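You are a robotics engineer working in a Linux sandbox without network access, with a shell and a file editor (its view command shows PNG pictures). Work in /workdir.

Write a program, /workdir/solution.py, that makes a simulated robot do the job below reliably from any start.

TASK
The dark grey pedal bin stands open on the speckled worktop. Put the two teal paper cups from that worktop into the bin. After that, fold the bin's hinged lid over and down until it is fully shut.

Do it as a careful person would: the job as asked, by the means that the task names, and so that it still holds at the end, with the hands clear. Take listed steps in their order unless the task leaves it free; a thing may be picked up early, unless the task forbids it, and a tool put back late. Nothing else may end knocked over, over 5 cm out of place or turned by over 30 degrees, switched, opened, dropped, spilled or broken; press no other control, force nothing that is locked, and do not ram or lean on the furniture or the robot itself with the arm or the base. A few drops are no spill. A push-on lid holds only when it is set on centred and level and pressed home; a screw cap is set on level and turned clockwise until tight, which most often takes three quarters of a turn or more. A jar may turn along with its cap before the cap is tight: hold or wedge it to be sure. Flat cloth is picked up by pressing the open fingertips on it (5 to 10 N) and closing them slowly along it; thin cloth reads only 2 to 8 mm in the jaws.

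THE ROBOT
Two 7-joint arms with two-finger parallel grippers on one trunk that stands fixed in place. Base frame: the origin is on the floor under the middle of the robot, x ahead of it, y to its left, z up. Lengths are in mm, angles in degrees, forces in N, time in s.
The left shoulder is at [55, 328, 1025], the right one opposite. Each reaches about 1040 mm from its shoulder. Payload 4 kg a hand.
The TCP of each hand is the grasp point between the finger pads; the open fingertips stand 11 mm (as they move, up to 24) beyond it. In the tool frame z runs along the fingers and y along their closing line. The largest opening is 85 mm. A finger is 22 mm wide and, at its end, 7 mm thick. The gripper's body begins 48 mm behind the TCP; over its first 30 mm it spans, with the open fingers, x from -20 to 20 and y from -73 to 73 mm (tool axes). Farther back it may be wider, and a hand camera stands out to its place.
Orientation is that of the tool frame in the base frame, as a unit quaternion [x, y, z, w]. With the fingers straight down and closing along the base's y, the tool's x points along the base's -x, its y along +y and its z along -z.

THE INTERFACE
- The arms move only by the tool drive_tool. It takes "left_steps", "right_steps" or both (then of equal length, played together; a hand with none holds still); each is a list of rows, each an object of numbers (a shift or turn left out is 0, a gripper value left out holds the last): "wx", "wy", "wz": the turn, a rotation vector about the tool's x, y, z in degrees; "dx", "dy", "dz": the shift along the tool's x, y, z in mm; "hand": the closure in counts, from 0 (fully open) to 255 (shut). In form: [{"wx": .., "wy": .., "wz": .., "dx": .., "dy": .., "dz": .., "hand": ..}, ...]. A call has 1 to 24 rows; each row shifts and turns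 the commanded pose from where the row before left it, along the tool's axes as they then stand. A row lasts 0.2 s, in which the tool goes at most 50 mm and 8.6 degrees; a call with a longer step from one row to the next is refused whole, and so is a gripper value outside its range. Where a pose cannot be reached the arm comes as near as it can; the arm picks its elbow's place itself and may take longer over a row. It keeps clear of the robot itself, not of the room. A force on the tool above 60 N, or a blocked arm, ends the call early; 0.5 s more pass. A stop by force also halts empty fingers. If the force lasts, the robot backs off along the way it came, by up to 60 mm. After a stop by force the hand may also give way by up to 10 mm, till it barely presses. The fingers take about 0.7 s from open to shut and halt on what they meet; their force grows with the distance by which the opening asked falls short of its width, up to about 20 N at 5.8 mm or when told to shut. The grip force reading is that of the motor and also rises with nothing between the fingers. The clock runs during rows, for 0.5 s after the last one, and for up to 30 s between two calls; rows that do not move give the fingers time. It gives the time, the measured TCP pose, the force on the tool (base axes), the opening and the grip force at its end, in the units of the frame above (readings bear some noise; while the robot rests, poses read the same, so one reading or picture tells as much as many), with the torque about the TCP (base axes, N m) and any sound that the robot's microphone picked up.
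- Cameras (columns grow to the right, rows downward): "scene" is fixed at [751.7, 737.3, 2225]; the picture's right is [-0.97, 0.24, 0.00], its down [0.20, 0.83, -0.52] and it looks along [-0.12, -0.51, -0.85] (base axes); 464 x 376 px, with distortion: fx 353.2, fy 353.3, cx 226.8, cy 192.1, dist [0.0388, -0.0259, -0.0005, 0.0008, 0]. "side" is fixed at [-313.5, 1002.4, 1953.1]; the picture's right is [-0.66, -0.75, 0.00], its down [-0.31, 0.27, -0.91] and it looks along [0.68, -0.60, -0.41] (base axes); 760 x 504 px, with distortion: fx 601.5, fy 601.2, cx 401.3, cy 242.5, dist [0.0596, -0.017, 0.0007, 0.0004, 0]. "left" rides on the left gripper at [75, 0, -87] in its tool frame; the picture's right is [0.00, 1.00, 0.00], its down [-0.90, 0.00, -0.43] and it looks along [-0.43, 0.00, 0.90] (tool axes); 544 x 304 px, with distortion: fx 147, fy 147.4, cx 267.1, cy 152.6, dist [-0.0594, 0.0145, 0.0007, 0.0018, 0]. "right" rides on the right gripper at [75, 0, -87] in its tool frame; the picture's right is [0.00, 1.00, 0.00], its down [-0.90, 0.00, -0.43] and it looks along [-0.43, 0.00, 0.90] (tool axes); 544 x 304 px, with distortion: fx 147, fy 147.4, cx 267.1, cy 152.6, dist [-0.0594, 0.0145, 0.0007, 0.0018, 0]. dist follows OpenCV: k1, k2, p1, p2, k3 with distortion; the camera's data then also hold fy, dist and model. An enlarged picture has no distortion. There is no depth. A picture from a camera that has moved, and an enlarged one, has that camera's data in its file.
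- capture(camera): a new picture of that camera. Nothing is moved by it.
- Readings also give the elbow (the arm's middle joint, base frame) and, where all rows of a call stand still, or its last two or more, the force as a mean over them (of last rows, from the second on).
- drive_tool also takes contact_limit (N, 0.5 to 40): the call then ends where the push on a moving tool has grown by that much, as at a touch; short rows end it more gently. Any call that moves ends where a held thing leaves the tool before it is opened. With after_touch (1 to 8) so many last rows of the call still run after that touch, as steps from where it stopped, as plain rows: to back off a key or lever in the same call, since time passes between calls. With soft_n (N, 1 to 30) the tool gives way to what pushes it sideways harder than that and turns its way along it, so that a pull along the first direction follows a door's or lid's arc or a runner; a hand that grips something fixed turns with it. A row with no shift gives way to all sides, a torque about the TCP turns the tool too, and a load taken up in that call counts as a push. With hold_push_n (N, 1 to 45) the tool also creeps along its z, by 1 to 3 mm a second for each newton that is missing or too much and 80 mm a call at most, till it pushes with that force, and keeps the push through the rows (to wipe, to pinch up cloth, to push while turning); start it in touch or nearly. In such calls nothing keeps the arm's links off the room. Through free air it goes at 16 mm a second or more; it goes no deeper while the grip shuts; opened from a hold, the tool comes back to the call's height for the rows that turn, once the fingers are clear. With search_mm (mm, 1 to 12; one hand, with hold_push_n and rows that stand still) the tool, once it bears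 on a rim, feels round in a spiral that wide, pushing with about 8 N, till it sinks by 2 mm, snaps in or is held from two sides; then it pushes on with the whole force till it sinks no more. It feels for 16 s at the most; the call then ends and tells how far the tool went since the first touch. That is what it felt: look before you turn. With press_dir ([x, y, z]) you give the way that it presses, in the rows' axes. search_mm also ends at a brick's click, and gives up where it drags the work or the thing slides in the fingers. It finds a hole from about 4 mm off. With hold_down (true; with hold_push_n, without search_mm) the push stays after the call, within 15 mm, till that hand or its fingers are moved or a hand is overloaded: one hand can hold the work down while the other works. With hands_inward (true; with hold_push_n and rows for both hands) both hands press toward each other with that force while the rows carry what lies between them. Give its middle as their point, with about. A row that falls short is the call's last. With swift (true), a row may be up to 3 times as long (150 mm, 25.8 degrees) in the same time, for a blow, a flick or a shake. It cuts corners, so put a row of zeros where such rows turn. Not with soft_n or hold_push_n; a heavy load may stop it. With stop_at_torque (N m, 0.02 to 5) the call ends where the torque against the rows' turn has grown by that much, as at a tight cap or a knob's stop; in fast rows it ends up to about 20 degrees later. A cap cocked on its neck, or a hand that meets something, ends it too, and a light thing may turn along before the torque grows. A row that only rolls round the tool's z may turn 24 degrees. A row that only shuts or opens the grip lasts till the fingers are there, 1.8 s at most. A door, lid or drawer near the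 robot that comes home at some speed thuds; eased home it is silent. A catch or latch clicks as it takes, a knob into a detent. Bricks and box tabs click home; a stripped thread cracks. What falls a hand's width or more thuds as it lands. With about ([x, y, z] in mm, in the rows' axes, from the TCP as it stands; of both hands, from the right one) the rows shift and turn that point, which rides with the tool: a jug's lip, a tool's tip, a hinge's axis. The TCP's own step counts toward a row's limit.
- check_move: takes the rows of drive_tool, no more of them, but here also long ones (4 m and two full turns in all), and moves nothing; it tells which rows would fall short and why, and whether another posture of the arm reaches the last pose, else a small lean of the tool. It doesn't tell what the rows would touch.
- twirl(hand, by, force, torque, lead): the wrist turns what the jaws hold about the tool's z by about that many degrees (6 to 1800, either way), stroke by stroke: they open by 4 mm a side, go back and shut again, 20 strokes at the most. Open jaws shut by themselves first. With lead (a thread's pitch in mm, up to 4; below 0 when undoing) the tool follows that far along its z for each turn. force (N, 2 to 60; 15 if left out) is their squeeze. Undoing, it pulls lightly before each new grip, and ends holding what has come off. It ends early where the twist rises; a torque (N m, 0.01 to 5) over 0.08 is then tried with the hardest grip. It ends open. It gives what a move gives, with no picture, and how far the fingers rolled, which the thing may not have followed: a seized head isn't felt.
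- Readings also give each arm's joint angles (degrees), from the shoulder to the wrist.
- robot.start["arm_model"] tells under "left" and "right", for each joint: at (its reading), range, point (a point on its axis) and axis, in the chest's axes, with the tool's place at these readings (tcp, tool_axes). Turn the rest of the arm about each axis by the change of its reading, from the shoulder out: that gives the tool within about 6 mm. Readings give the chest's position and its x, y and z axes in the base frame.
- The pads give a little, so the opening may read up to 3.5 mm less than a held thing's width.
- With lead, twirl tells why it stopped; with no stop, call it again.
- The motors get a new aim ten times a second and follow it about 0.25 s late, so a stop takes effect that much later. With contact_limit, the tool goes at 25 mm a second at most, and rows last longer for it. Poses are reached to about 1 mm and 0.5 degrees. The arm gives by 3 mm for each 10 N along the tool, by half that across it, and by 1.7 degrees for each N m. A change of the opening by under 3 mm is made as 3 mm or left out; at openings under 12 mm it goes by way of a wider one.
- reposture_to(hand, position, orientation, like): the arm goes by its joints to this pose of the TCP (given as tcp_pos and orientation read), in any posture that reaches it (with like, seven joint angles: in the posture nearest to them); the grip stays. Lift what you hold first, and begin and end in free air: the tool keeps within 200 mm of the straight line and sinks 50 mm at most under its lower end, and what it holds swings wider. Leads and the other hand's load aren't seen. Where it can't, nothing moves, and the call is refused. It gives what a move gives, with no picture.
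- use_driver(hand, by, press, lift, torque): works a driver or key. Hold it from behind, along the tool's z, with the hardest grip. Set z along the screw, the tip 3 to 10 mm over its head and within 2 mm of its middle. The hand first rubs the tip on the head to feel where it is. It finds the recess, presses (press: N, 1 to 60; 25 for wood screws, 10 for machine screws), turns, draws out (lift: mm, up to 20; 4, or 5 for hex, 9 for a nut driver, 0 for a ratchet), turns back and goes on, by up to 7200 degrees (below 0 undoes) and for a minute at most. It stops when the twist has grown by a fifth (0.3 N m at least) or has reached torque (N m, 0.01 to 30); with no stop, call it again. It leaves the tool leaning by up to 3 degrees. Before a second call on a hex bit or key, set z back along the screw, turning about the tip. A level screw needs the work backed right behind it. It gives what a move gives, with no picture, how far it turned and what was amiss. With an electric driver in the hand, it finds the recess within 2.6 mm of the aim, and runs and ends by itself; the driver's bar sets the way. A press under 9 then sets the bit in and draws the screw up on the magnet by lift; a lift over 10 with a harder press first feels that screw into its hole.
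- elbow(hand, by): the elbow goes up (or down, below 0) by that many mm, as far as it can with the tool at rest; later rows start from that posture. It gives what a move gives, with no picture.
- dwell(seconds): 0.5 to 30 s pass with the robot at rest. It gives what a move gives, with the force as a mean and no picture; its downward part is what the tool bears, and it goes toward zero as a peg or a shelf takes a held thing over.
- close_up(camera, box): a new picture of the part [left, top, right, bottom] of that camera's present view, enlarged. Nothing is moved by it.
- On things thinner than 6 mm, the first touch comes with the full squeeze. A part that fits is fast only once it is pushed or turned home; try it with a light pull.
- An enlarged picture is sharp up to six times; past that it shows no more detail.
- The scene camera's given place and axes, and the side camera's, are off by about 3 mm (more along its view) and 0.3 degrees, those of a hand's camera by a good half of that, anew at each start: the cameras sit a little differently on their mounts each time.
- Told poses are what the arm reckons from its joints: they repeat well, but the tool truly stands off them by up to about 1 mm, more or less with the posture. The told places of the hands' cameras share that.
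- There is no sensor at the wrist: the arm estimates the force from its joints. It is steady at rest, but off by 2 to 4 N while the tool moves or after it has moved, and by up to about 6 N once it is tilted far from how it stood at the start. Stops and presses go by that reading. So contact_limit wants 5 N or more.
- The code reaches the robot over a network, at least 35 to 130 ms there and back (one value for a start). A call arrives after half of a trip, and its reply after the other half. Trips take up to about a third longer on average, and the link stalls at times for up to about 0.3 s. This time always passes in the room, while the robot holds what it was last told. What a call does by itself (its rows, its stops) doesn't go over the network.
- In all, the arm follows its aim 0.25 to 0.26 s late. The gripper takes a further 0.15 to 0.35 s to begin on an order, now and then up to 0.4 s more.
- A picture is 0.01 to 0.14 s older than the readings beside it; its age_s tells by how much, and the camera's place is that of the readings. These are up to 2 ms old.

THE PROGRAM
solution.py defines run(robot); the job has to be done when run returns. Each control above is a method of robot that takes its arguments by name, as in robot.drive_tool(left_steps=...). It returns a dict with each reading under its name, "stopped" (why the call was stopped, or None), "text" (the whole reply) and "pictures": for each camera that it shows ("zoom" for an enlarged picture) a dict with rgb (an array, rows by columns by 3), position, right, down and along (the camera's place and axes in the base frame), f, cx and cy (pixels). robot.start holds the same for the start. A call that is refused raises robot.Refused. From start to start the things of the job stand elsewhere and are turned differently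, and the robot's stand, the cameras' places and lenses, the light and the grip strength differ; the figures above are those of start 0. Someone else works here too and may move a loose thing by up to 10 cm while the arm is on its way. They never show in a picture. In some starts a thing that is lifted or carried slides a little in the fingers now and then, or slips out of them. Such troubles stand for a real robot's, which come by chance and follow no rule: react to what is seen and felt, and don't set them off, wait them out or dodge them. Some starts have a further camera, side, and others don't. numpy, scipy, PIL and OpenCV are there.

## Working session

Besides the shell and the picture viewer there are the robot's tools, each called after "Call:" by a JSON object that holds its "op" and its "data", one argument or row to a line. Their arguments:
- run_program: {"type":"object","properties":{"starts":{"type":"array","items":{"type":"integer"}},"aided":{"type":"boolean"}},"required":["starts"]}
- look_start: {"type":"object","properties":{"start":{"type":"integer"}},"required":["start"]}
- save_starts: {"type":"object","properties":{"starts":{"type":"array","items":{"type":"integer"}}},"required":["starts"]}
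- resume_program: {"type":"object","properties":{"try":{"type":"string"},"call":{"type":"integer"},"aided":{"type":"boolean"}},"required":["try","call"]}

Start 0 reads:
clock: 0.0
left_tcp_pos: [373.6, 335.6, 1129.6]
left_orientation: [0.0, 1.0, 0.0, 0.001]
left_ft_force: [0.0, 0.0, 0.0]
left_ft_torque: [0.0, 0.0, 0.0]
left_gripper_width: 85.2
left_grasp_force: 0.0
left_joint angles: [-106.5, -14.6, -83.3, 89.8, -14.5, 91.8, -157.1]
left_elbow: [81.1, 219.0, 1429.9]
right_tcp_pos: [373.0, -334.9, 1129.2]
right_orientation: [0.0, 1.0, 0.001, -0.001]
right_ft_force: [0.0, 0.0, 0.0]
right_ft_torque: [0.0, 0.0, 0.0]
right_gripper_width: 85.2
right_grasp_force: 0.0
right_joint angles: [-109.6, -21.9, -76.3, 89.9, -21.4, 95.2, -147.7]
right_elbow: [104.8, -172.9, 1413.1]
chest position: [0.0, 0.1, 1024.7]
chest axes: [[1.0, 0.0, 0.0], [0.0, 1.0, 0.0], [0.0, 0.0, 1.0]]
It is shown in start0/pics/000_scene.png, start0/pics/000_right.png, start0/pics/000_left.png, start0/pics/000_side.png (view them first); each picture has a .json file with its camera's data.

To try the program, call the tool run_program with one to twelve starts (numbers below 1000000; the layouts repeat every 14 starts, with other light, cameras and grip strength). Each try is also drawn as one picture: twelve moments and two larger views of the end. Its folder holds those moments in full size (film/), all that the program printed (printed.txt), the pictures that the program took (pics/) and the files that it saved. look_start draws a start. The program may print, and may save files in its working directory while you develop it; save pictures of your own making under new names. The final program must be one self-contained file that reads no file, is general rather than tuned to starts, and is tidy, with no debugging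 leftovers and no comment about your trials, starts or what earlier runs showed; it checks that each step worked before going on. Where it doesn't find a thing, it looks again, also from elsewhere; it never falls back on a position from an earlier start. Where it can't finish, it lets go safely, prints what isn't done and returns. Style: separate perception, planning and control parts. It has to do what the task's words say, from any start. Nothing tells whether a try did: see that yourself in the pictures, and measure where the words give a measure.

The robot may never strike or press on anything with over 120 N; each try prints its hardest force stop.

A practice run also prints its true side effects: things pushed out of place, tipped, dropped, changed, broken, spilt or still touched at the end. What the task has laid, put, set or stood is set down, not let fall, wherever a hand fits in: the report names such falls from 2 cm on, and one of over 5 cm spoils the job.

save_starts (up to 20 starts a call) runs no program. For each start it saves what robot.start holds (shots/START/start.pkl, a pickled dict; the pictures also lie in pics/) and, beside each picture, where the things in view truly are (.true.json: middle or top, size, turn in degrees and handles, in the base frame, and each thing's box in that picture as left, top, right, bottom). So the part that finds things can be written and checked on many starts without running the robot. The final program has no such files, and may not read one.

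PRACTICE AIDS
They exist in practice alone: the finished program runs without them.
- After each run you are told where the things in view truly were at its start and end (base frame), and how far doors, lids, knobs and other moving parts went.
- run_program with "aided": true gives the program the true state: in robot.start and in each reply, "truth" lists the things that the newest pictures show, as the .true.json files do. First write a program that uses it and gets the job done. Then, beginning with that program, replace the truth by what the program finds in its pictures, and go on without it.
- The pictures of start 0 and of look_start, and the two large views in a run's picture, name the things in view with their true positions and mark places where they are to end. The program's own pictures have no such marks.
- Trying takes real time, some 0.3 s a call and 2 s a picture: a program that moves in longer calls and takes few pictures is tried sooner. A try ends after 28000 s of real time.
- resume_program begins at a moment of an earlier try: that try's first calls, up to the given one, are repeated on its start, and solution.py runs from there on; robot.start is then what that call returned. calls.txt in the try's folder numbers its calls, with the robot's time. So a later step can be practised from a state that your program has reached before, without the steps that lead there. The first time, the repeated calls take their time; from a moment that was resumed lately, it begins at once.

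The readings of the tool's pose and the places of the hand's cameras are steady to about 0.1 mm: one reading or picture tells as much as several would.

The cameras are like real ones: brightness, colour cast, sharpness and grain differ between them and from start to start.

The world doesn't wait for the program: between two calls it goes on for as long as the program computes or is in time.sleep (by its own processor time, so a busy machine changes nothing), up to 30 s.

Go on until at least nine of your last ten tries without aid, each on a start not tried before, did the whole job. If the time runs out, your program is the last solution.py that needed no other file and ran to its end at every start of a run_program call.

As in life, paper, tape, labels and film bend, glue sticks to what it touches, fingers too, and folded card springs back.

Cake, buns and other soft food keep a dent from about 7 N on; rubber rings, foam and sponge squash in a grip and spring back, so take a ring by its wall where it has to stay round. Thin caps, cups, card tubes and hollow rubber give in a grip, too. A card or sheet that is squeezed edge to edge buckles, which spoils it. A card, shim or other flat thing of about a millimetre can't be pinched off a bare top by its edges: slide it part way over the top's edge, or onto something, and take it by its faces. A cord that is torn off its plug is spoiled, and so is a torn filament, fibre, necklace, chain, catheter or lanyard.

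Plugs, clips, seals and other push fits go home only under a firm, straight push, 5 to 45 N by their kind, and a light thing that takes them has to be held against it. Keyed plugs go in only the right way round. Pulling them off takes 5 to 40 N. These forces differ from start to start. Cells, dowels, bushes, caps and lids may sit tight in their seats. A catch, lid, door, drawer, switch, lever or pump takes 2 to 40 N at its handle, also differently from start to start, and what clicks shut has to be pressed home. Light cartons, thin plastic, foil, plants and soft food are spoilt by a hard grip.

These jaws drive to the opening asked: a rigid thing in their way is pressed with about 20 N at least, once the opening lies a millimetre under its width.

```bash
cd /workdir; ls -laR . | head -50; cat start0/pics/*.json; nproc; python3 -V
```

```text
.:
total 16
drwxr-xr-x  4 agent agent 4096 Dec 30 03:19 .
drwxr-xr-x 22 root  root  4096 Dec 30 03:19 ..
drwxr-xr-x  2 agent agent 4096 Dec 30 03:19 pics
drwxr-xr-x  3 agent agent 4096 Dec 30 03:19 start0

./pics:
total 8
drwxr-xr-x 2 agent agent 4096 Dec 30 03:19 .
drwxr-xr-x 4 agent agent 4096 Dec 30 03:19 ..

./start0:
total 12
drwxr-xr-x 3 agent agent 4096 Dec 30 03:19 .
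drwxr-xr-x 4 agent agent 4096 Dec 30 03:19 ..
drwxr-xr-x 2 agent agent 4096 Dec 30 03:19 pics

./start0/pics:
total 1252
drwxr-xr-x 2 agent agent   4096 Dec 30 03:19 .
drwxr-xr-x 3 agent agent   4096 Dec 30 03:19 ..
-rw-r--r-- 1 agent agent    273 Jan  1  1970 000_left.json
-rw-r--r-- 1 agent agent 183445 Jan  1  1970 000_left.png
-rw-r--r-- 1 agent agent    272 Jan  1  1970 000_right.json
-rw-r--r-- 1 agent agent 224997 Jan  1  1970 000_right.png
-rw-r--r-- 1 agent agent    274 Jan  1  1970 000_scene.json
-rw-r--r-- 1 agent agent 277003 Jan  1  1970 000_scene.png
-rw-r--r-- 1 agent agent    276 Jan  1  1970 000_side.json
-rw-r--r-- 1 agent agent 565917 Jan  1  1970 000_side.png
{"position": [298.5, 336.2, 1216.8], "right": [-0.0012, 1.0, -0.0015], "down": [0.9018, 0.0018, 0.4321], "along": [0.4321, -0.0008, -0.9018], "f": 147.0, "cx": 267.1, "cy": 152.6, "fy": 147.4, "dist": [-0.0594, 0.0145, 0.0007, 0.0018, 0], "model": "radial", "age_s": 0.093}{"position": [297.7, -335.0, 1215.9], "right": [-0.0019, 1.0, 0.0005], "down": [0.9026, 0.0015, 0.4306], "along": [0.4306, 0.0013, -0.9026], "f": 147.0, "cx": 267.1, "cy": 152.6, "fy": 147.4, "dist": [-0.0594, 0.0145, 0.0007, 0.0018, 0], "model": "radial", "age_s": 0.086}{"position": [751.7, 737.3, 2225.0], "right": [-0.9712, 0.2382, 0.0], "down": [0.2034, 0.8293, -0.5205], "along": [-0.124, -0.5055, -0.8539], "f": 353.2, "cx": 226.8, "cy": 192.1, "fy": 353.3, "dist": [0.0388, -0.0259, -0.0005, 0.0008, 0], "model": "radial", "age_s": 0.091}{"position": [-313.5, 1002.4, 1953.1], "right": [-0.6598, -0.7514, 0.0], "down": [-0.3106, 0.2727, -0.9106], "along": [0.6842, -0.6008, -0.4133], "f": 601.5, "cx": 401.3, "cy": 242.5, "fy": 601.2, "dist": [0.0596, -0.017, 0.0007, 0.0004, 0], "model": "radial", "age_s": 0.096}2
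Python 3.13.15
```

View /workdir/start0/pics/000_scene.png

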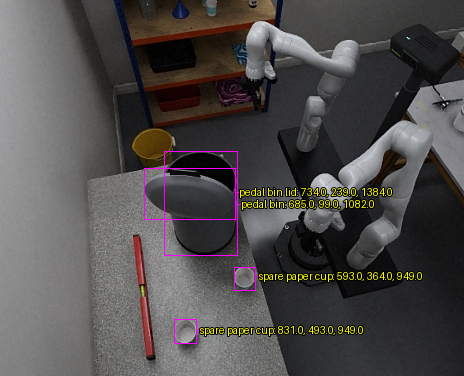

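View /workdir/start0/pics/000_side.png

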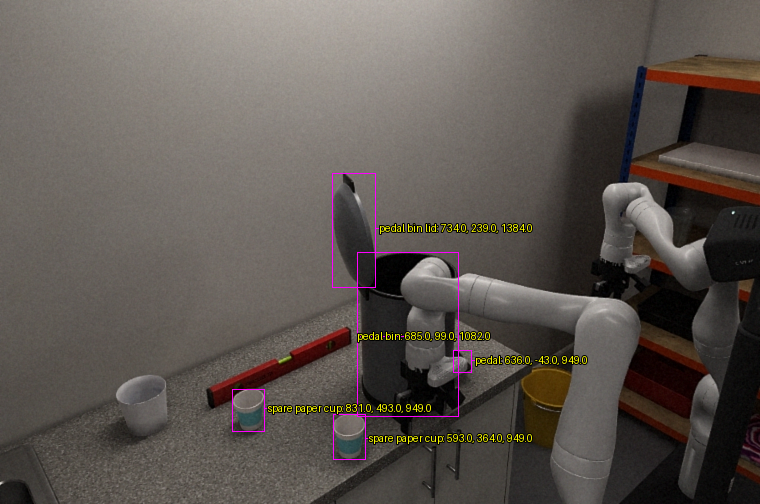

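View /workdir/start0/pics/000_left.png

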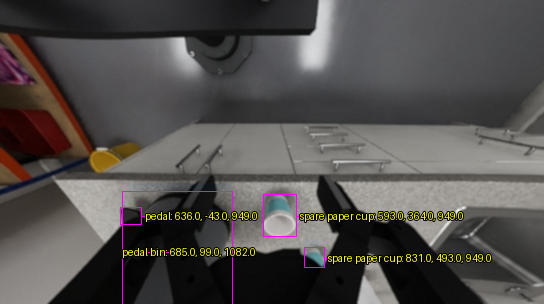

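View /workdir/start0/pics/000_right.png

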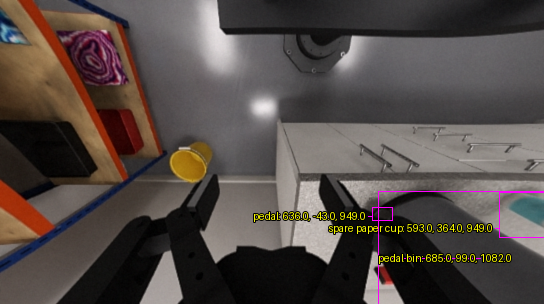

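Call:
{"op": "save_starts", "data": {
  "starts": [0,1,2,3,4,5,6,7,8,9,10,11,12,13,14,15,16,17,18,19]
}}

```text
shots/0: start.pkl, pics/000_scene.true.json, pics/000_right.true.json, pics/000_left.true.json, pics/000_side.true.json
shots/1: start.pkl, pics/000_scene.true.json, pics/000_right.true.json, pics/000_left.true.json, pics/000_side.true.json
shots/2: start.pkl, pics/000_scene.true.json, pics/000_right.true.json, pics/000_left.true.json, pics/000_side.true.json
shots/3: start.pkl, pics/000_scene.true.json, pics/000_right.true.json, pics/000_left.true.json, pics/000_side.true.json
shots/4: start.pkl, pics/000_scene.true.json, pics/000_right.true.json, pics/000_left.true.json, pics/000_side.true.json
shots/5: start.pkl, pics/000_scene.true.json, pics/000_right.true.json, pics/000_left.true.json, pics/000_side.true.json
shots/6: start.pkl, pics/000_scene.true.json, pics/000_right.true.json, pics/000_left.true.json, pics/000_side.true.json
shots/7: start.pkl, pics/000_scene.true.json, pics/000_right.true.json, pics/000_left.true.json, pics/000_side.true.json
shots/8: start.pkl, pics/000_scene.true.json, pics/000_right.true.json, pics/000_left.true.json, pics/000_side.true.json
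shots/9: start.pkl, pics/000_scene.true.json, pics/000_right.true.json, pics/000_left.true.json, pics/000_side.true.json
shots/10: start.pkl, pics/000_scene.true.json, pics/000_right.true.json, pics/000_left.true.json, pics/000_side.true.json
shots/11: start.pkl, pics/000_scene.true.json, pics/000_right.true.json, pics/000_left.true.json, pics/000_side.true.json
shots/12: start.pkl, pics/000_scene.true.json, pics/000_right.true.json, pics/000_left.true.json, pics/000_side.true.json
shots/13: start.pkl, pics/000_scene.true.json, pics/000_right.true.json, pics/000_left.true.json, pics/000_side.true.json
shots/14: start.pkl, pics/000_scene.true.json, pics/000_right.true.json, pics/000_left.true.json, pics/000_side.true.json
shots/15: start.pkl, pics/000_scene.true.json, pics/000_right.true.json, pics/000_left.true.json, pics/000_side.true.json
shots/16: start.pkl, pics/000_scene.true.json, pics/000_right.true.json, pics/000_left.true.json, pics/000_side.true.json
shots/17: start.pkl, pics/000_scene.true.json, pics/000_right.true.json, pics/000_left.true.json, pics/000_side.true.json
shots/18: start.pkl, pics/000_scene.true.json, pics/000_right.true.json, pics/000_left.true.json, pics/000_side.true.json
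shots/19: start.pkl, pics/000_scene.true.json, pics/000_right.true.json, pics/000_left.true.json, pics/000_side.true.json
```

```bash
cd /workdir; ls shots/0 shots/0/pics; cat shots/0/pics/000_scene.true.json; echo; cat shots/0/pics/000_side.true.json; echo; python3 -c "
import pickle,pprint
s=pickle.load(open('shots/0/start.pkl','rb'))
for k,v in s.items():
    if k=='pictures':
        for c,p in v.items(): print(c,{a:(b.shape if a=='rgb' else b) for a,b in p.items()})
    else: print(k, ':', v)
"; pip list 2>/dev/null
```

```text
shots/0:
pics
start.pkl

shots/0/pics:
000_left.json
000_left.png
000_left.true.json
000_right.json
000_right.png
000_right.true.json
000_scene.json
000_scene.png
000_scene.true.json
000_side.json
000_side.png
000_side.true.json
{"time_s": 0.0, "things": [{"name": "spare paper cup", "centre": [593.0, 364.0, 949.0], "size": [70.0, 69.0, 78.0], "yaw": 87.0, "tilt": 0, "foot_top_z": [910.0, 988.0], "box": [234, 267, 255, 290]}, {"name": "pedal bin", "centre": [685.0, 99.0, 1082.0], "size": [250.0, 250.0, 345.0], "yaw": -19.0, "tilt": 0, "foot_top_z": [910.0, 1255.0], "box": [164, 151, 237, 255]}, {"name": "spare paper cup", "centre": [831.0, 493.0, 949.0], "size": [70.0, 69.0, 78.0], "yaw": 9.0, "tilt": 0, "foot_top_z": [910.0, 988.0], "box": [174, 319, 196, 343]}, {"name": "pedal bin lid", "centre": [734.0, 239.0, 1384.0], "handles": [[733.0, 236.0, 1520.0]], "moves": "turns", "axis": [-0.94, 0.33, 0.0], "pivot": [726.0, 217.0, 1259.0], "now": 94.0, "shut_open": [0.0, 94.0], "box": [144, 168, 235, 219]}, {"name": "pedal", "centre": [636.0, -43.0, 949.0], "handles": [[635.0, -45.0, 954.0]], "moves": "turns", "axis": [0.94, -0.33, 0.0], "pivot": [716.0, 189.0, 946.0], "now": -0.0, "shut_open": [0.0, 6.0]}]}
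{"time_s": 0.0, "things": [{"name": "spare paper cup", "centre": [593.0, 364.0, 949.0], "size": [70.0, 69.0, 78.0], "yaw": 87.0, "tilt": 0, "foot_top_z": [910.0, 988.0], "box": [333, 414, 365, 459]}, {"name": "pedal bin", "centre": [685.0, 99.0, 1082.0], "size": [250.0, 250.0, 345.0], "yaw": -19.0, "tilt": 0, "foot_top_z": [910.0, 1255.0], "box": [357, 252, 458, 416]}, {"name": "spare paper cup", "centre": [831.0, 493.0, 949.0], "size": [70.0, 69.0, 78.0], "yaw": 9.0, "tilt": 0, "foot_top_z": [910.0, 988.0], "box": [232, 389, 264, 431]}, {"name": "pedal bin lid", "centre": [734.0, 239.0, 1384.0], "handles": [[733.0, 236.0, 1520.0]], "moves": "turns", "axis": [-0.94, 0.33, 0.0], "pivot": [726.0, 217.0, 1259.0], "now": 94.0, "shut_open": [0.0, 94.0], "box": [332, 173, 375, 287]}, {"name": "pedal", "centre": [636.0, -43.0, 949.0], "handles": [[635.0, -45.0, 954.0]], "moves": "turns", "axis": [0.94, -0.33, 0.0], "pivot": [716.0, 189.0, 946.0], "now": -0.0, "shut_open": [0.0, 6.0], "box": [453, 350, 471, 372]}]}
stopped : None
text : clock: 0.0
left_tcp_pos: [373.6, 335.6, 1129.6]
left_orientation: [0.0, 1.0, 0.0, 0.001]
left_ft_force: [0.0, 0.0, 0.0]
left_ft_torque: [0.0, 0.0, 0.0]
left_gripper_width: 85.2
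left_grasp_force: 0.0
left_joint angles: [-106.5, -14.6, -83.3, 89.8, -14.5, 91.8, -157.1]
left_elbow: [81.1, 219.0, 1429.9]
right_tcp_pos: [373.0, -334.9, 1129.2]
right_orientation: [0.0, 1.0, 0.001, -0.001]
right_ft_force: [0.0, 0.0, 0.0]
right_ft_torque: [0.0, 0.0, 0.0]
right_gripper_width: 85.2
right_grasp_force: 0.0
right_joint angles: [-109.6, -21.9, -76.3, 89.9, -21.4, 95.2, -147.7]
right_elbow: [104.8, -172.9, 1413.1]
chest position: [0.0, 0.1, 1024.7]
chest axes: [[1.0, 0.0, 0.0], [0.0, 1.0, 0.0], [0.0, 0.0, 1.0]]
clock : 0.0
left_tcp_pos : [373.6, 335.6, 1129.6]
left_orientation : [0.0, 1.0, 0.0, 0.001]
left_ft_force : [0.0, 0.0, 0.0]
left_ft_torque : [0.0, 0.0, 0.0]
left_gripper_width : 85.2
left_grasp_force : 0.0
left_joint angles : [-106.5, -14.6, -83.3, 89.8, -14.5, 91.8, -157.1]
left_elbow : [81.1, 219.0, 1429.9]
right_tcp_pos : [373.0, -334.9, 1129.2]
right_orientation : [0.0, 1.0, 0.001, -0.001]
right_ft_force : [0.0, 0.0, 0.0]
right_ft_torque : [0.0, 0.0, 0.0]
right_gripper_width : 85.2
right_grasp_force : 0.0
right_joint angles : [-109.6, -21.9, -76.3, 89.9, -21.4, 95.2, -147.7]
right_elbow : [104.8, -172.9, 1413.1]
chest position : [0.0, 0.1, 1024.7]
chest axes : [[1.0, 0.0, 0.0], [0.0, 1.0, 0.0], [0.0, 0.0, 1.0]]
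scene {'position': array([ 751.7,  737.3, 2225. ]), 'right': array([-0.9712,  0.2382,  0.    ]), 'down': array([ 0.2034,  0.8293, -0.5205]), 'along': array([-0.124 , -0.5055, -0.8539]), 'f': 353.2, 'cx': 226.8, 'cy': 192.1, 'fy': 353.3, 'dist': array([ 0.0388, -0.0259, -0.0005,  0.0008,  0.    ]), 'model': 'radial', 'age_s': 0.091, 'rgb': (376, 464, 3)}
right {'position': array([ 297.7, -335. , 1215.9]), 'right': array([-1.9e-03,  1.0e+00,  5.0e-04]), 'down': array([0.9026, 0.0015, 0.4306]), 'along': array([ 0.4306,  0.0013, -0.9026]), 'f': 147.0, 'cx': 267.1, 'cy': 152.6, 'fy': 147.4, 'dist': array([-0.0594,  0.0145,  0.0007,  0.0018,  0.    ]), 'model': 'radial', 'age_s': 0.086, 'rgb': (304, 544, 3)}
left {'position': array([ 298.5,  336.2, 1216.8]), 'right': array([-0.0012,  1.    , -0.0015]), 'down': array([0.9018, 0.0018, 0.4321]), 'along': array([ 4.321e-01, -8.000e-04, -9.018e-01]), 'f': 147.0, 'cx': 267.1, 'cy': 152.6, 'fy': 147.4, 'dist': array([-0.0594,  0.0145,  0.0007,  0.0018,  0.    ]), 'model': 'radial', 'age_s': 0.093, 'rgb': (304, 544, 3)}
side {'position': array([-313.5, 1002.4, 1953.1]), 'right': array([-0.6598, -0.7514,  0.    ]), 'down': array([-0.3106,  0.2727, -0.9106]), 'along': array([ 0.6842, -0.6008, -0.4133]), 'f': 601.5, 'cx': 401.3, 'cy': 242.5, 'fy': 601.2, 'dist': array([ 0.0596, -0.017 ,  0.0007,  0.0004,  0.    ]), 'model': 'radial', 'age_s': 0.096, 'rgb': (504, 760, 3)}
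arm_model : {'left': {'at': [-106.51, -14.6, -83.31, 89.8, -14.54, 91.84, -157.06], 'range': [[-175.0, 175.0], [-126.0, 126.0], [-175.0, 175.0], [2.0, 145.0], [-175.0, 175.0], [-117.0, 117.0], [-175.0, 175.0]], 'point': [[60.0, 330.0, -128.4], [54.8, 328.5, 0.0], [63.8, 275.8, 203.6], [81.3, 219.3, 405.6], [275.6, 294.9, 410.8], [373.2, 336.0, 414.3], [373.4, 335.8, 246.8]], 'axis': [[0.0, 0.0, -1.0], [-0.9588, -0.2842, 0.0], [0.0716, -0.2416, 0.9677], [-0.3849, 0.8884, 0.2503], [0.9204, 0.3896, 0.0327], [-0.3898, 0.9209, -0.0007], [0.0009, -0.0004, -1.0]], 'slides': [False, False, False, False, False, False, False], 'tcp': [373.5, 335.7, 104.8], 'tool_axes': [[-1.0, -0.0001, -0.0009], [-0.0001, 1.0, -0.0004], [0.0009, -0.0004, -1.0]]}, 'right': {'at': [-109.63, -21.92, -76.35, 89.9, -21.4, 95.24, -147.67], 'range': [[-175.0, 175.0], [-126.0, 126.0], [-175.0, 175.0], [2.0, 145.0], [-175.0, 175.0], [-117.0, 117.0], [-175.0, 175.0]], 'point': [[60.0, -330.0, -128.4], [54.9, -328.2, 0.0], [75.3, -252.1, 195.2], [105.1, -173.2, 388.0], [283.9, -279.2, 404.4], [373.2, -335.4, 413.9], [373.1, -335.0, 246.5]], 'axis': [[0.0, 0.0, 1.0], [0.9419, -0.336, 0.0], [-0.1254, -0.3516, -0.9277], [0.5252, 0.7698, -0.3628], [-0.8419, 0.5321, -0.0898], [0.5342, 0.8454, 0.0008], [0.0009, -0.0015, 1.0]], 'slides': [False, False, False, False, False, False, False], 'tcp': [373.0, -334.8, 104.4], 'tool_axes': [[-1.0, -0.0007, 0.0009], [-0.0007, 1.0, 0.0015], [-0.0009, 0.0015, -1.0]]}}
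```

```bash
cd /workdir; python3 -c "
import pickle,json,glob
import numpy as np
for i in range(20):
    s=pickle.load(open(f'shots/{i}/start.pkl','rb'))
    print('==',i,list(s['pictures']), 'L',s['left_tcp_pos'],s['left_orientation'],'R',s['right_tcp_pos'],'chest',s['chest position'], s['chest axes'])
    for c,p in s['pictures'].items():
        print('   ',c,p['position'],p['along'],p['rgb'].shape,p['f'])
    th={}
    for f in glob.glob(f'shots/{i}/pics/*.true.json'):
        for t in json.load(open(f))['things']:
            t.pop('box',None); th[t['name']+str(t['centre'])]=t
    for k in sorted(th): print('     ',*th[k].values())
"; python3 -c "import cv2,scipy,numpy;print(cv2.__version__,scipy.__version__,numpy.__version__)"
```

```text
== 0 ['scene', 'right', 'left', 'side'] L [373.6, 335.6, 1129.6] [0.0, 1.0, 0.0, 0.001] R [373.0, -334.9, 1129.2] chest [0.0, 0.1, 1024.7] [[1.0, 0.0, 0.0], [0.0, 1.0, 0.0], [0.0, 0.0, 1.0]]
    scene [ 751.7  737.3 2225. ] [-0.124  -0.5055 -0.8539] (376, 464, 3) 353.2
    right [ 297.7 -335.  1215.9] [ 0.4306  0.0013 -0.9026] (304, 544, 3) 147.0
    left [ 298.5  336.2 1216.8] [ 4.321e-01 -8.000e-04 -9.018e-01] (304, 544, 3) 147.0
    side [-313.5 1002.4 1953.1] [ 0.6842 -0.6008 -0.4133] (504, 760, 3) 601.5
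      pedal bin lid [734.0, 239.0, 1384.0] [[733.0, 236.0, 1520.0]] turns [-0.94, 0.33, 0.0] [726.0, 217.0, 1259.0] 94.0 [0.0, 94.0]
      pedal bin [685.0, 99.0, 1082.0] [250.0, 250.0, 345.0] -19.0 0 [910.0, 1255.0]
      pedal [636.0, -43.0, 949.0] [[635.0, -45.0, 954.0]] turns [0.94, -0.33, 0.0] [716.0, 189.0, 946.0] -0.0 [0.0, 6.0]
      spare paper cup [593.0, 364.0, 949.0] [70.0, 69.0, 78.0] 87.0 0 [910.0, 988.0]
      spare paper cup [831.0, 493.0, 949.0] [70.0, 69.0, 78.0] 9.0 0 [910.0, 988.0]
== 1 ['scene', 'right', 'left', 'side'] L [373.7, 335.4, 1129.4] [0.0, 1.0, 0.0, 0.0] R [373.1, -335.2, 1129.0] chest [-0.2, 0.1, 1024.8] [[1.0, 0.0, 0.0], [0.0, 1.0, 0.0], [0.0, 0.0, 1.0]]
    scene [ 685.9  917.6 1972.5] [-0.0515 -0.8322 -0.5521] (376, 464, 3) 306.9
    right [ 298.2 -334.5 1215.8] [ 4.306e-01 -8.000e-04 -9.025e-01] (304, 544, 3) 147.0
    left [ 299.1  335.  1216.6] [ 4.303e-01  6.000e-04 -9.027e-01] (304, 544, 3) 147.0
    side [ 178.6 1016.1 1558.6] [ 0.4396 -0.8799 -0.1804] (504, 760, 3) 509.5
      pedal bin lid [759.0, -198.0, 1384.0] [[757.0, -196.0, 1520.0]] turns [0.74, 0.67, 0.0] [743.0, -181.0, 1259.0] 94.0 [0.0, 94.0]
      pedal bin [659.0, -89.0, 1082.0] [250.0, 250.0, 345.0] -138.0 0 [910.0, 1255.0]
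      pedal [558.0, 22.0, 949.0] [[556.0, 24.0, 954.0]] turns [-0.74, -0.67, 0.0] [723.0, -159.0, 946.0] -0.0 [0.0, 6.0]
      spare paper cup [846.0, 177.0, 949.0] [70.0, 69.0, 78.0] -5.0 0 [910.0, 988.0]
      spare paper cup [925.0, 264.0, 949.0] [70.0, 69.0, 78.0] -137.0 0 [910.0, 988.0]
== 2 ['scene', 'right', 'left', 'side'] L [300.5, 570.7, 1130.2] [-0.001, 1.0, 0.0, 0.001] R [373.4, -335.4, 1129.3] chest [0.2, 0.1, 1024.7] [[1.0, 0.0, 0.0], [0.0, 1.0, 0.0], [0.0, 0.0, 1.0]]
    scene [ 898.3 -527.7 2207.4] [-0.3203  0.5302 -0.785 ] (376, 464, 3) 403.9
    right [ 298.6 -335.3 1215.7] [ 0.4318  0.0016 -0.9019] (304, 544, 3) 147.0
    left [ 225.8  570.2 1217.2] [ 0.4325  0.0012 -0.9017] (304, 544, 3) 147.0
    side [ 929.9 -892.5 1619.9] [-0.3464  0.9175 -0.1954] (504, 760, 3) 468.7
      pedal bin lid [631.0, 22.0, 1384.0] [[631.0, 19.0, 1520.0]] turns [-1.0, 0.01, 0.0] [631.0, -1.0, 1259.0] 94.0 [0.0, 94.0]
      pedal bin [630.0, -126.0, 1082.0] [250.0, 250.0, 345.0] 0.0 0 [910.0, 1255.0]
      pedal [629.0, -276.0, 949.0] [[629.0, -279.0, 954.0]] turns [1.0, -0.01, 0.0] [631.0, -31.0, 946.0] -0.0 [0.0, 6.0]
      spare paper cup [599.0, 459.0, 949.0] [70.0, 69.0, 78.0] 108.0 0 [910.0, 988.0]
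      spare paper cup [945.0, 206.0, 949.0] [70.0, 69.0, 78.0] -52.0 0 [910.0, 988.0]
== 3 ['scene', 'right', 'left', 'side'] L [374.0, 336.1, 1129.1] [0.0, 1.0, 0.001, 0.001] R [373.2, -334.9, 1129.3] chest [0.0, -0.0, 1024.7] [[1.0, 0.0, 0.0], [0.0, 1.0, 0.0], [0.0, 0.0, 1.0]]
    scene [ 954.4 -751.  1972.6] [-0.3866  0.7555 -0.5289] (376, 464, 3) 373.8
    right [ 298.5 -335.1 1215.9] [ 4.313e-01  2.000e-04 -9.023e-01] (304, 544, 3) 147.0
    left [ 298.4  335.5 1216.2] [ 0.433   0.0019 -0.9014] (304, 544, 3) 147.0
    side [-294.  -944.7 1658.9] [ 0.6626  0.73   -0.1677] (504, 760, 3) 679.7
      pedal bin lid [637.0, 21.0, 1384.0] [[637.0, 18.0, 1520.0]] turns [-1.0, -0.01, 0.0] [637.0, -2.0, 1259.0] 94.0 [0.0, 94.0]
      pedal bin [638.0, -127.0, 1082.0] [250.0, 250.0, 345.0] 0.0 0 [910.0, 1255.0]
      pedal [639.0, -277.0, 949.0] [[639.0, -280.0, 954.0]] turns [1.0, 0.01, 0.0] [638.0, -32.0, 946.0] -0.0 [0.0, 6.0]
      spare paper cup [685.0, 165.0, 949.0] [70.0, 69.0, 78.0] -28.0 0 [910.0, 988.0]
      spare paper cup [871.0, 369.0, 949.0] [70.0, 69.0, 78.0] 90.0 0 [910.0, 988.0]
== 4 ['scene', 'right', 'left', 'side'] L [374.1, 335.6, 1129.3] [-0.001, 1.0, 0.0, 0.001] R [373.8, -335.0, 1128.8] chest [0.1, -0.0, 1024.8] [[1.0, 0.0, 0.0], [0.0, 1.0, 0.0], [0.0, 0.0, 1.0]]
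    scene [ 529.7  610.3 2188.5] [ 0.0345 -0.6925 -0.7206] (376, 464, 3) 387.5
    right [ 298.7 -335.6 1215.2] [ 0.4285  0.0031 -0.9035] (304, 544, 3) 147.0
    left [ 298.2  335.7 1216.6] [ 4.292e-01  5.000e-04 -9.032e-01] (304, 544, 3) 147.0
    side [  47.7  845.1 1657.6] [ 0.4458 -0.8475 -0.2881] (504, 760, 3) 434.6
      pedal bin lid [696.0, -168.0, 1384.0] [[694.0, -169.0, 1520.0]] turns [-0.64, 0.76, 0.0] [678.0, -183.0, 1259.0] 94.0 [0.0, 94.0]
      pedal bin [583.0, -263.0, 1082.0] [250.0, 250.0, 345.0] -50.0 0 [910.0, 1255.0]
      pedal [468.0, -360.0, 949.0] [[466.0, -362.0, 954.0]] turns [0.64, -0.76, 0.0] [655.0, -202.0, 946.0] -0.0 [0.0, 6.0]
      spare paper cup [867.0, 64.0, 949.0] [70.0, 69.0, 78.0] -146.0 0 [910.0, 988.0]
      spare paper cup [921.0, -83.0, 949.0] [70.0, 69.0, 78.0] 142.0 0 [910.0, 988.0]
== 5 ['scene', 'right', 'left', 'side'] L [373.6, 335.5, 1129.6] [0.0, 1.0, 0.0, 0.0] R [373.8, -335.3, 1129.4] chest [0.1, -0.1, 1024.7] [[1.0, 0.0, 0.0], [0.0, 1.0, 0.0], [0.0, 0.0, 1.0]]
    scene [ 214.6  520.8 2136.9] [ 0.3917 -0.6307 -0.6699] (376, 464, 3) 317.7
    right [ 299.  -335.8 1215.9] [ 4.322e-01 -8.000e-04 -9.018e-01] (304, 544, 3) 147.0
    left [ 297.9  335.3 1216.8] [ 0.431  -0.0014 -0.9023] (304, 544, 3) 147.0
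    side [ 601.3  921.1 1776.6] [ 0.0405 -0.919  -0.3921] (504, 760, 3) 423.7
      pedal bin lid [724.0, -361.0, 1384.0] [[723.0, -359.0, 1520.0]] turns [0.99, 0.14, 0.0] [720.0, -339.0, 1259.0] 94.0 [0.0, 94.0]
      pedal bin [703.0, -215.0, 1082.0] [250.0, 250.0, 345.0] -172.0 0 [910.0, 1255.0]
      pedal [682.0, -66.0, 949.0] [[682.0, -63.0, 954.0]] turns [-0.99, -0.14, 0.0] [716.0, -309.0, 946.0] -0.0 [0.0, 6.0]
      spare paper cup [744.0, 175.0, 949.0] [70.0, 69.0, 78.0] -72.0 0 [910.0, 988.0]
      spare paper cup [848.0, -11.0, 949.0] [70.0, 69.0, 78.0] 44.0 0 [910.0, 988.0]
== 6 ['scene', 'right', 'left', 'side'] L [374.1, 336.2, 1129.0] [-0.001, 1.0, 0.0, 0.001] R [373.2, -335.1, 1129.4] chest [-0.1, -0.0, 1025.0] [[1.0, 0.0, 0.0], [0.0, 1.0, 0.0], [0.0, 0.0, 1.0]]
    scene [ 524.6  592.6 2084.3] [ 0.0185 -0.8014 -0.5979] (376, 464, 3) 353.3
    right [ 297.9 -334.6 1215.6] [ 0.4309  0.0029 -0.9024] (304, 544, 3) 147.0
    left [ 299.9  336.4 1216.3] [ 0.4329  0.0013 -0.9014] (304, 544, 3) 147.0
    side [-1145.7  -761.   2058.4] [ 0.9237  0.2057 -0.3233] (504, 760, 3) 694.6
      pedal bin lid [715.0, -456.0, 1384.0] [[713.0, -458.0, 1520.0]] turns [-0.79, 0.62, 0.0] [701.0, -474.0, 1259.0] 94.0 [0.0, 94.0]
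      pedal bin [624.0, -573.0, 1082.0] [250.0, 250.0, 345.0] -38.0 0 [910.0, 1255.0]
      pedal [531.0, -691.0, 949.0] [[529.0, -693.0, 954.0]] turns [0.79, -0.62, 0.0] [682.0, -498.0, 946.0] -0.0 [0.0, 6.0]
      spare paper cup [711.0, -107.0, 949.0] [70.0, 69.0, 78.0] -144.0 0 [910.0, 988.0]
      spare paper cup [760.0, -286.0, 949.0] [70.0, 69.0, 78.0] 79.0 0 [910.0, 988.0]
== 7 ['scene', 'right', 'left', 'side'] L [373.6, 335.3, 1129.5] [0.0, 1.0, 0.0, 0.0] R [374.1, -334.8, 1129.5] chest [-0.0, -0.0, 1024.7] [[1.0, 0.0, 0.0], [0.0, 1.0, 0.0], [0.0, 0.0, 1.0]]
    scene [1017.6 -523.8 2168.4] [-0.4147  0.5029 -0.7584] (376, 464, 3) 365.5
    right [ 299.2 -334.8 1215.7] [ 0.4345  0.002  -0.9007] (304, 544, 3) 147.0
    left [ 298.8  334.6 1216.8] [ 4.321e-01 -8.000e-04 -9.018e-01] (304, 544, 3) 147.0
    side [ 962.3 -938.2 1542.2] [-0.3679  0.9243 -0.102 ] (504, 760, 3) 492.4
      pedal bin lid [631.0, -39.0, 1384.0] [[631.0, -41.0, 1520.0]] turns [-1.0, -0.08, 0.0] [633.0, -61.0, 1259.0] 94.0 [0.0, 94.0]
      pedal bin [643.0, -186.0, 1082.0] [250.0, 250.0, 345.0] 5.0 0 [910.0, 1255.0]
      pedal [655.0, -335.0, 949.0] [[656.0, -338.0, 954.0]] turns [1.0, 0.08, 0.0] [635.0, -91.0, 946.0] -0.0 [0.0, 6.0]
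      spare paper cup [665.0, 331.0, 949.0] [70.0, 69.0, 78.0] -64.0 0 [910.0, 988.0]
      spare paper cup [936.0, 306.0, 949.0] [70.0, 69.0, 78.0] 71.0 0 [910.0, 988.0]
== 8 ['scene', 'right', 'left', 'side'] L [373.3, 335.5, 1129.4] [0.0, 1.0, 0.0, 0.0] R [373.9, -335.1, 1129.3] chest [-0.4, -0.2, 1024.7] [[1.0, 0.0, 0.0], [0.0, 1.0, 0.0], [0.0, 0.0, 1.0]]
    scene [ 126.9  606.7 2062.7] [ 0.463  -0.6152 -0.6381] (376, 464, 3) 281.2
    right [ 298.4 -335.5 1215.7] [ 4.317e-01  3.000e-04 -9.020e-01] (304, 544, 3) 147.0
    left [ 297.9  336.1 1216.6] [ 4.301e-01 -6.000e-04 -9.029e-01] (304, 544, 3) 147.0
    side [ 802.6 1326.7 1724.8] [-0.165  -0.94   -0.2985] (504, 760, 3) 534.2
      pedal bin lid [702.0, -420.0, 1384.0] [[701.0, -417.0, 1520.0]] turns [0.98, 0.21, 0.0] [697.0, -397.0, 1259.0] 94.0 [0.0, 94.0]
      pedal bin [671.0, -275.0, 1082.0] [250.0, 250.0, 345.0] -168.0 0 [910.0, 1255.0]
      pedal [640.0, -128.0, 949.0] [[639.0, -125.0, 954.0]] turns [-0.98, -0.21, 0.0] [691.0, -368.0, 946.0] -0.0 [0.0, 6.0]
      spare paper cup [665.0, 345.0, 949.0] [70.0, 69.0, 78.0] 158.0 0 [910.0, 988.0]
      spare paper cup [838.0, 302.0, 949.0] [70.0, 69.0, 78.0] -82.0 0 [910.0, 988.0]
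== 9 ['scene', 'right', 'left', 'side'] L [204.1, 639.4, 1129.9] [0.001, 1.0, 0.001, 0.0] R [374.1, -335.4, 1129.6] chest [0.1, 0.0, 1024.8] [[1.0, 0.0, 0.0], [0.0, 1.0, 0.0], [0.0, 0.0, 1.0]]
    scene [ -86.1  792.7 2102.9] [ 0.5758 -0.5074 -0.6411] (376, 464, 3) 345.7
    right [ 299.  -334.9 1215.6] [ 0.433  -0.0017 -0.9014] (304, 544, 3) 147.0
    left [ 129.6  638.8 1217.3] [ 4.303e-01  2.000e-04 -9.027e-01] (304, 544, 3) 147.0
    side [-1199.9   772.   1825.3] [ 0.9212 -0.3113 -0.2335] (504, 760, 3) 694.6
      pedal bin lid [707.0, 275.0, 1384.0] [[706.0, 273.0, 1520.0]] turns [-0.98, 0.18, 0.0] [703.0, 253.0, 1259.0] 94.0 [0.0, 94.0]
      pedal bin [680.0, 130.0, 1082.0] [250.0, 250.0, 345.0] -11.0 0 [910.0, 1255.0]
      spare paper cup [649.0, 667.0, 949.0] [70.0, 69.0, 78.0] -117.0 0 [910.0, 988.0]
      spare paper cup [653.0, 433.0, 949.0] [70.0, 69.0, 78.0] 78.0 0 [910.0, 988.0]
== 10 ['scene', 'right', 'left', 'side'] L [373.3, 335.4, 1129.6] [0.0, 1.0, 0.0, 0.0] R [373.4, -334.4, 1129.3] chest [-0.1, 0.1, 1025.0] [[1.0, 0.0, 0.0], [0.0, 1.0, 0.0], [0.0, 0.0, 1.0]]
    scene [ 176.7  475.5 2144.1] [ 0.4754 -0.5564 -0.6815] (376, 464, 3) 317.6
    right [ 298.1 -335.4 1215.5] [ 4.287e-01  6.000e-04 -9.034e-01] (304, 544, 3) 147.0
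    left [ 297.8  335.5 1216.6] [ 0.4284 -0.0019 -0.9036] (304, 544, 3) 147.0
    side [ 738.7  936.9 1662.3] [-0.1938 -0.9218 -0.3358] (504, 760, 3) 388.7
      pedal bin lid [764.0, -321.0, 1384.0] [[762.0, -319.0, 1520.0]] turns [0.84, 0.55, 0.0] [751.0, -302.0, 1259.0] 94.0 [0.0, 94.0]
      pedal bin [683.0, -197.0, 1082.0] [250.0, 250.0, 345.0] -147.0 0 [910.0, 1255.0]
      pedal [601.0, -71.0, 949.0] [[599.0, -69.0, 954.0]] turns [-0.84, -0.55, 0.0] [735.0, -277.0, 946.0] -0.0 [0.0, 6.0]
      spare paper cup [778.0, 73.0, 949.0] [70.0, 69.0, 78.0] 48.0 0 [910.0, 988.0]
      spare paper cup [786.0, 239.0, 949.0] [70.0, 69.0, 78.0] 68.0 0 [910.0, 988.0]
== 11 ['scene', 'right', 'left', 'side'] L [373.5, 335.7, 1129.3] [0.0, 1.0, 0.0, 0.0] R [373.0, -335.8, 1129.1] chest [0.1, 0.1, 1024.9] [[1.0, 0.0, 0.0], [0.0, 1.0, 0.0], [0.0, 0.0, 1.0]]
    scene [ 998.1 -744.6 1942.6] [-0.4416  0.7425 -0.5037] (376, 464, 3) 366.8
    right [ 298.4 -335.3 1215.5] [ 0.4284 -0.0041 -0.9035] (304, 544, 3) 147.0
    left [ 298.5  334.6 1216.5] [ 4.288e-01  2.000e-04 -9.034e-01] (304, 544, 3) 147.0
    side [-786.6 1513.7 2262.9] [ 0.6325 -0.6668 -0.3941] (504, 760, 3) 694.6
      pedal bin lid [672.0, 31.0, 1384.0] [[672.0, 28.0, 1520.0]] turns [-1.0, -0.01, 0.0] [672.0, 8.0, 1259.0] 94.0 [0.0, 94.0]
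      pedal bin [673.0, -117.0, 1082.0] [250.0, 250.0, 345.0] 0.0 0 [910.0, 1255.0]
      pedal [674.0, -267.0, 949.0] [[674.0, -270.0, 954.0]] turns [1.0, 0.01, 0.0] [672.0, -22.0, 946.0] -0.0 [0.0, 6.0]
      spare paper cup [817.0, 127.0, 949.0] [70.0, 69.0, 78.0] -1.0 0 [910.0, 988.0]
      spare paper cup [845.0, 292.0, 949.0] [70.0, 69.0, 78.0] -80.0 0 [910.0, 988.0]
== 12 ['scene', 'right', 'left', 'side'] L [373.9, 335.2, 1129.6] [0.0, 1.0, -0.001, 0.001] R [373.9, -335.0, 1129.3] chest [0.0, 0.0, 1024.6] [[1.0, 0.0, 0.0], [0.0, 1.0, 0.0], [0.0, 0.0, 1.0]]
    scene [ 193.3 -731.2 2101.5] [ 0.3921  0.6402 -0.6606] (376, 464, 3) 467.0
    right [ 298.7 -334.8 1215.8] [ 0.4312 -0.0011 -0.9022] (304, 544, 3) 147.0
    left [ 299.2  335.2 1216.9] [ 0.4309 -0.0031 -0.9024] (304, 544, 3) 147.0
    side [-406.1 -956.4 1928.1] [ 0.6774  0.6352 -0.3711] (504, 760, 3) 661.3
      pedal bin lid [752.0, -320.0, 1384.0] [[749.0, -320.0, 1520.0]] turns [0.02, 1.0, 0.0] [729.0, -319.0, 1259.0] 94.0 [0.0, 94.0]
      pedal bin [604.0, -316.0, 1082.0] [250.0, 250.0, 345.0] -91.0 0 [910.0, 1255.0]
      pedal [454.0, -312.0, 949.0] [[451.0, -312.0, 954.0]] turns [-0.02, -1.0, 0.0] [699.0, -318.0, 946.0] -0.0 [0.0, 6.0]
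      spare paper cup [452.0, 155.0, 949.0] [70.0, 69.0, 78.0] 89.0 0 [910.0, 988.0]
      spare paper cup [563.0, 59.0, 949.0] [70.0, 69.0, 78.0] -117.0 0 [910.0, 988.0]
== 13 ['scene', 'right', 'left', 'side'] L [373.5, 335.4, 1129.8] [0.0, 1.0, 0.0, 0.0] R [373.8, -335.0, 1129.8] chest [0.0, -0.0, 1024.8] [[1.0, 0.0, 0.0], [0.0, 1.0, 0.0], [0.0, 0.0, 1.0]]
    scene [ 731.5  494.4 2228.1] [-0.1637 -0.6982 -0.697 ] (376, 464, 3) 314.7
    right [ 298.6 -335.  1216. ] [ 4.340e-01  4.000e-04 -9.009e-01] (304, 544, 3) 147.0
    left [ 299.   335.5 1216.9] [ 0.4322 -0.0013 -0.9017] (304, 544, 3) 147.0
    side [ 886.8  828.9 1656.6] [-0.3779 -0.8765 -0.2982] (504, 760, 3) 454.5
      pedal bin lid [524.0, -662.0, 1384.0] [[526.0, -660.0, 1520.0]] turns [0.81, -0.58, 0.0] [537.0, -644.0, 1259.0] 94.0 [0.0, 94.0]
      pedal bin [610.0, -542.0, 1082.0] [250.0, 250.0, 345.0] 144.0 0 [910.0, 1255.0]
      pedal [697.0, -420.0, 949.0] [[699.0, -417.0, 954.0]] turns [-0.81, 0.58, 0.0] [555.0, -619.0, 946.0] -0.0 [0.0, 6.0]
      spare paper cup [535.0, -212.0, 949.0] [70.0, 69.0, 78.0] 61.0 0 [910.0, 988.0]
      spare paper cup [828.0, -46.0, 949.0] [70.0, 69.0, 78.0] 143.0 0 [910.0, 988.0]
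== 14 ['scene', 'right', 'left', 'side'] L [373.5, 335.6, 1129.4] [0.0, 1.0, 0.0, 0.0] R [373.8, -335.4, 1129.5] chest [-0.0, -0.0, 1025.0] [[1.0, 0.0, 0.0], [0.0, 1.0, 0.0], [0.0, 0.0, 1.0]]
    scene [  10.4  499.5 2164.5] [ 0.5823 -0.3873 -0.7148] (376, 464, 3) 389.9
    right [ 298.2 -335.4 1215.9] [ 4.313e-01  2.000e-04 -9.022e-01] (304, 544, 3) 147.0
    left [ 298.6  336.1 1216.8] [ 4.297e-01 -4.000e-04 -9.030e-01] (304, 544, 3) 147.0
    side [ 902.1 -844.1 1785.5] [-0.3612  0.8597 -0.3613] (504, 760, 3) 469.4
      pedal bin lid [734.0, 239.0, 1384.0] [[733.0, 236.0, 1520.0]] turns [-0.94, 0.33, 0.0] [726.0, 217.0, 1259.0] 94.0 [0.0, 94.0]
      pedal bin [685.0, 99.0, 1082.0] [250.0, 250.0, 345.0] -19.0 0 [910.0, 1255.0]
      pedal [636.0, -43.0, 949.0] [[635.0, -45.0, 954.0]] turns [0.94, -0.33, 0.0] [716.0, 189.0, 946.0] -0.0 [0.0, 6.0]
      spare paper cup [593.0, 364.0, 949.0] [70.0, 69.0, 78.0] 87.0 0 [910.0, 988.0]
      spare paper cup [831.0, 493.0, 949.0] [70.0, 69.0, 78.0] 9.0 0 [910.0, 988.0]
== 15 ['scene', 'right', 'left', 'side'] L [373.5, 335.1, 1128.9] [0.001, 1.0, 0.001, 0.001] R [373.3, -335.5, 1129.1] chest [0.0, -0.1, 1024.7] [[1.0, 0.0, 0.0], [0.0, 1.0, 0.0], [0.0, 0.0, 1.0]]
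    scene [ 305.7  845.8 2022.3] [ 0.3214 -0.7802 -0.5366] (376, 464, 3) 357.9
    right [ 298.  -335.  1215.5] [ 0.4301 -0.0011 -0.9028] (304, 544, 3) 147.0
    left [ 299.   335.1 1215.9] [ 4.320e-01  4.000e-04 -9.019e-01] (304, 544, 3) 147.0
    side [1150.1 1284.1 1722.9] [-0.418  -0.8617 -0.2876] (504, 760, 3) 536.9
      pedal bin lid [759.0, -198.0, 1384.0] [[757.0, -196.0, 1520.0]] turns [0.74, 0.67, 0.0] [743.0, -181.0, 1259.0] 94.0 [0.0, 94.0]
      pedal bin [659.0, -89.0, 1082.0] [250.0, 250.0, 345.0] -138.0 0 [910.0, 1255.0]
      pedal [558.0, 22.0, 949.0] [[556.0, 24.0, 954.0]] turns [-0.74, -0.67, 0.0] [723.0, -159.0, 946.0] -0.0 [0.0, 6.0]
      spare paper cup [846.0, 177.0, 949.0] [70.0, 69.0, 78.0] -5.0 0 [910.0, 988.0]
      spare paper cup [925.0, 264.0, 949.0] [70.0, 69.0, 78.0] -137.0 0 [910.0, 988.0]
== 16 ['scene', 'right', 'left', 'side'] L [300.6, 570.6, 1129.6] [0.0, 1.0, 0.0, 0.001] R [373.4, -335.5, 1129.7] chest [-0.1, 0.0, 1025.0] [[1.0, 0.0, 0.0], [0.0, 1.0, 0.0], [0.0, 0.0, 1.0]]
    scene [ 861.7 -571.2 2182. ] [-0.2848  0.5765 -0.7659] (376, 464, 3) 404.6
    right [ 297.8 -336.2 1216.4] [ 0.4296  0.0037 -0.903 ] (304, 544, 3) 147.0
    left [ 225.6  571.1 1216.8] [ 0.4306 -0.0013 -0.9025] (304, 544, 3) 147.0
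    side [ 494.7 -902.  1689.5] [ 0.1257  0.956  -0.2652] (504, 760, 3) 457.3
      pedal bin lid [631.0, 22.0, 1384.0] [[631.0, 19.0, 1520.0]] turns [-1.0, 0.01, 0.0] [631.0, -1.0, 1259.0] 94.0 [0.0, 94.0]
      pedal bin [630.0, -126.0, 1082.0] [250.0, 250.0, 345.0] 0.0 0 [910.0, 1255.0]
      pedal [629.0, -276.0, 949.0] [[629.0, -279.0, 954.0]] turns [1.0, -0.01, 0.0] [631.0, -31.0, 946.0] -0.0 [0.0, 6.0]
      spare paper cup [599.0, 459.0, 949.0] [70.0, 69.0, 78.0] 108.0 0 [910.0, 988.0]
      spare paper cup [945.0, 206.0, 949.0] [70.0, 69.0, 78.0] -52.0 0 [910.0, 988.0]
== 17 ['scene', 'right', 'left', 'side'] L [374.0, 335.7, 1129.3] [-0.001, 1.0, 0.0, 0.0] R [373.1, -335.3, 1129.4] chest [0.2, -0.0, 1024.8] [[1.0, 0.0, 0.0], [0.0, 1.0, 0.0], [0.0, 0.0, 1.0]]
    scene [ 991.6 -517.6 2180.4] [-0.4066  0.5236 -0.7487] (376, 464, 3) 392.1
    right [ 298.2 -335.8 1216. ] [ 0.4301  0.0025 -0.9028] (304, 544, 3) 147.0
    left [ 298.4  335.7 1216.5] [ 0.4304  0.0024 -0.9027] (304, 544, 3) 147.0
    side [ 966.6 -888.1 1706.2] [-0.4019  0.8765 -0.2652] (504, 760, 3) 490.6
      pedal bin lid [637.0, 21.0, 1384.0] [[637.0, 18.0, 1520.0]] turns [-1.0, -0.01, 0.0] [637.0, -2.0, 1259.0] 94.0 [0.0, 94.0]
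      pedal bin [638.0, -127.0, 1082.0] [250.0, 250.0, 345.0] 0.0 0 [910.0, 1255.0]
      pedal [639.0, -277.0, 949.0] [[639.0, -280.0, 954.0]] turns [1.0, 0.01, 0.0] [638.0, -32.0, 946.0] -0.0 [0.0, 6.0]
      spare paper cup [685.0, 165.0, 949.0] [70.0, 69.0, 78.0] -28.0 0 [910.0, 988.0]
      spare paper cup [871.0, 369.0, 949.0] [70.0, 69.0, 78.0] 90.0 0 [910.0, 988.0]
== 18 ['scene', 'right', 'left', 'side'] L [373.8, 335.6, 1129.2] [-0.001, 1.0, 0.0, 0.0] R [373.5, -334.8, 1129.4] chest [-0.2, 0.0, 1024.7] [[1.0, 0.0, 0.0], [0.0, 1.0, 0.0], [0.0, 0.0, 1.0]]
    scene [ 403.1 -856.4 2019. ] [ 0.123   0.7773 -0.617 ] (376, 464, 3) 351.6
    right [ 298.5 -334.6 1215.9] [ 4.314e-01  7.000e-04 -9.022e-01] (304, 544, 3) 147.0
    left [ 299.1  335.4 1216.5] [ 4.310e-01  1.000e-04 -9.024e-01] (304, 544, 3) 147.0
    side [  28.3 1152.  1899.4] [ 0.3563 -0.856  -0.3747] (504, 760, 3) 582.3
      pedal bin lid [696.0, -168.0, 1384.0] [[694.0, -169.0, 1520.0]] turns [-0.64, 0.76, 0.0] [678.0, -183.0, 1259.0] 94.0 [0.0, 94.0]
      pedal bin [583.0, -263.0, 1082.0] [250.0, 250.0, 345.0] -50.0 0 [910.0, 1255.0]
      pedal [468.0, -360.0, 949.0] [[466.0, -362.0, 954.0]] turns [0.64, -0.76, 0.0] [655.0, -202.0, 946.0] -0.0 [0.0, 6.0]
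      spare paper cup [867.0, 64.0, 949.0] [70.0, 69.0, 78.0] -146.0 0 [910.0, 988.0]
      spare paper cup [921.0, -83.0, 949.0] [70.0, 69.0, 78.0] 142.0 0 [910.0, 988.0]
== 19 ['scene', 'right', 'left', 'side'] L [373.1, 335.2, 1129.4] [0.0, 1.0, 0.0, -0.001] R [373.8, -335.2, 1129.3] chest [-0.1, 0.1, 1024.7] [[1.0, 0.0, 0.0], [0.0, 1.0, 0.0], [0.0, 0.0, 1.0]]
    scene [ 378.   678.6 2079.8] [ 0.2307 -0.7477 -0.6227] (376, 464, 3) 311.5
    right [ 298.7 -335.  1215.7] [ 0.4323  0.0015 -0.9017] (304, 544, 3) 147.0
    left [ 298.9  335.1 1216.6] [ 0.4298  0.0014 -0.903 ] (304, 544, 3) 147.0
    side [ 931.5  870.8 1782.9] [-0.3675 -0.8393 -0.4006] (504, 760, 3) 417.0
      pedal bin lid [724.0, -361.0, 1384.0] [[723.0, -359.0, 1520.0]] turns [0.99, 0.14, 0.0] [720.0, -339.0, 1259.0] 94.0 [0.0, 94.0]
      pedal bin [703.0, -215.0, 1082.0] [250.0, 250.0, 345.0] -172.0 0 [910.0, 1255.0]
      pedal [682.0, -66.0, 949.0] [[682.0, -63.0, 954.0]] turns [-0.99, -0.14, 0.0] [716.0, -309.0, 946.0] -0.0 [0.0, 6.0]
      spare paper cup [744.0, 175.0, 949.0] [70.0, 69.0, 78.0] -72.0 0 [910.0, 988.0]
      spare paper cup [848.0, -11.0, 949.0] [70.0, 69.0, 78.0] 44.0 0 [910.0, 988.0]
4.12.0 1.16.1 2.3.5
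```

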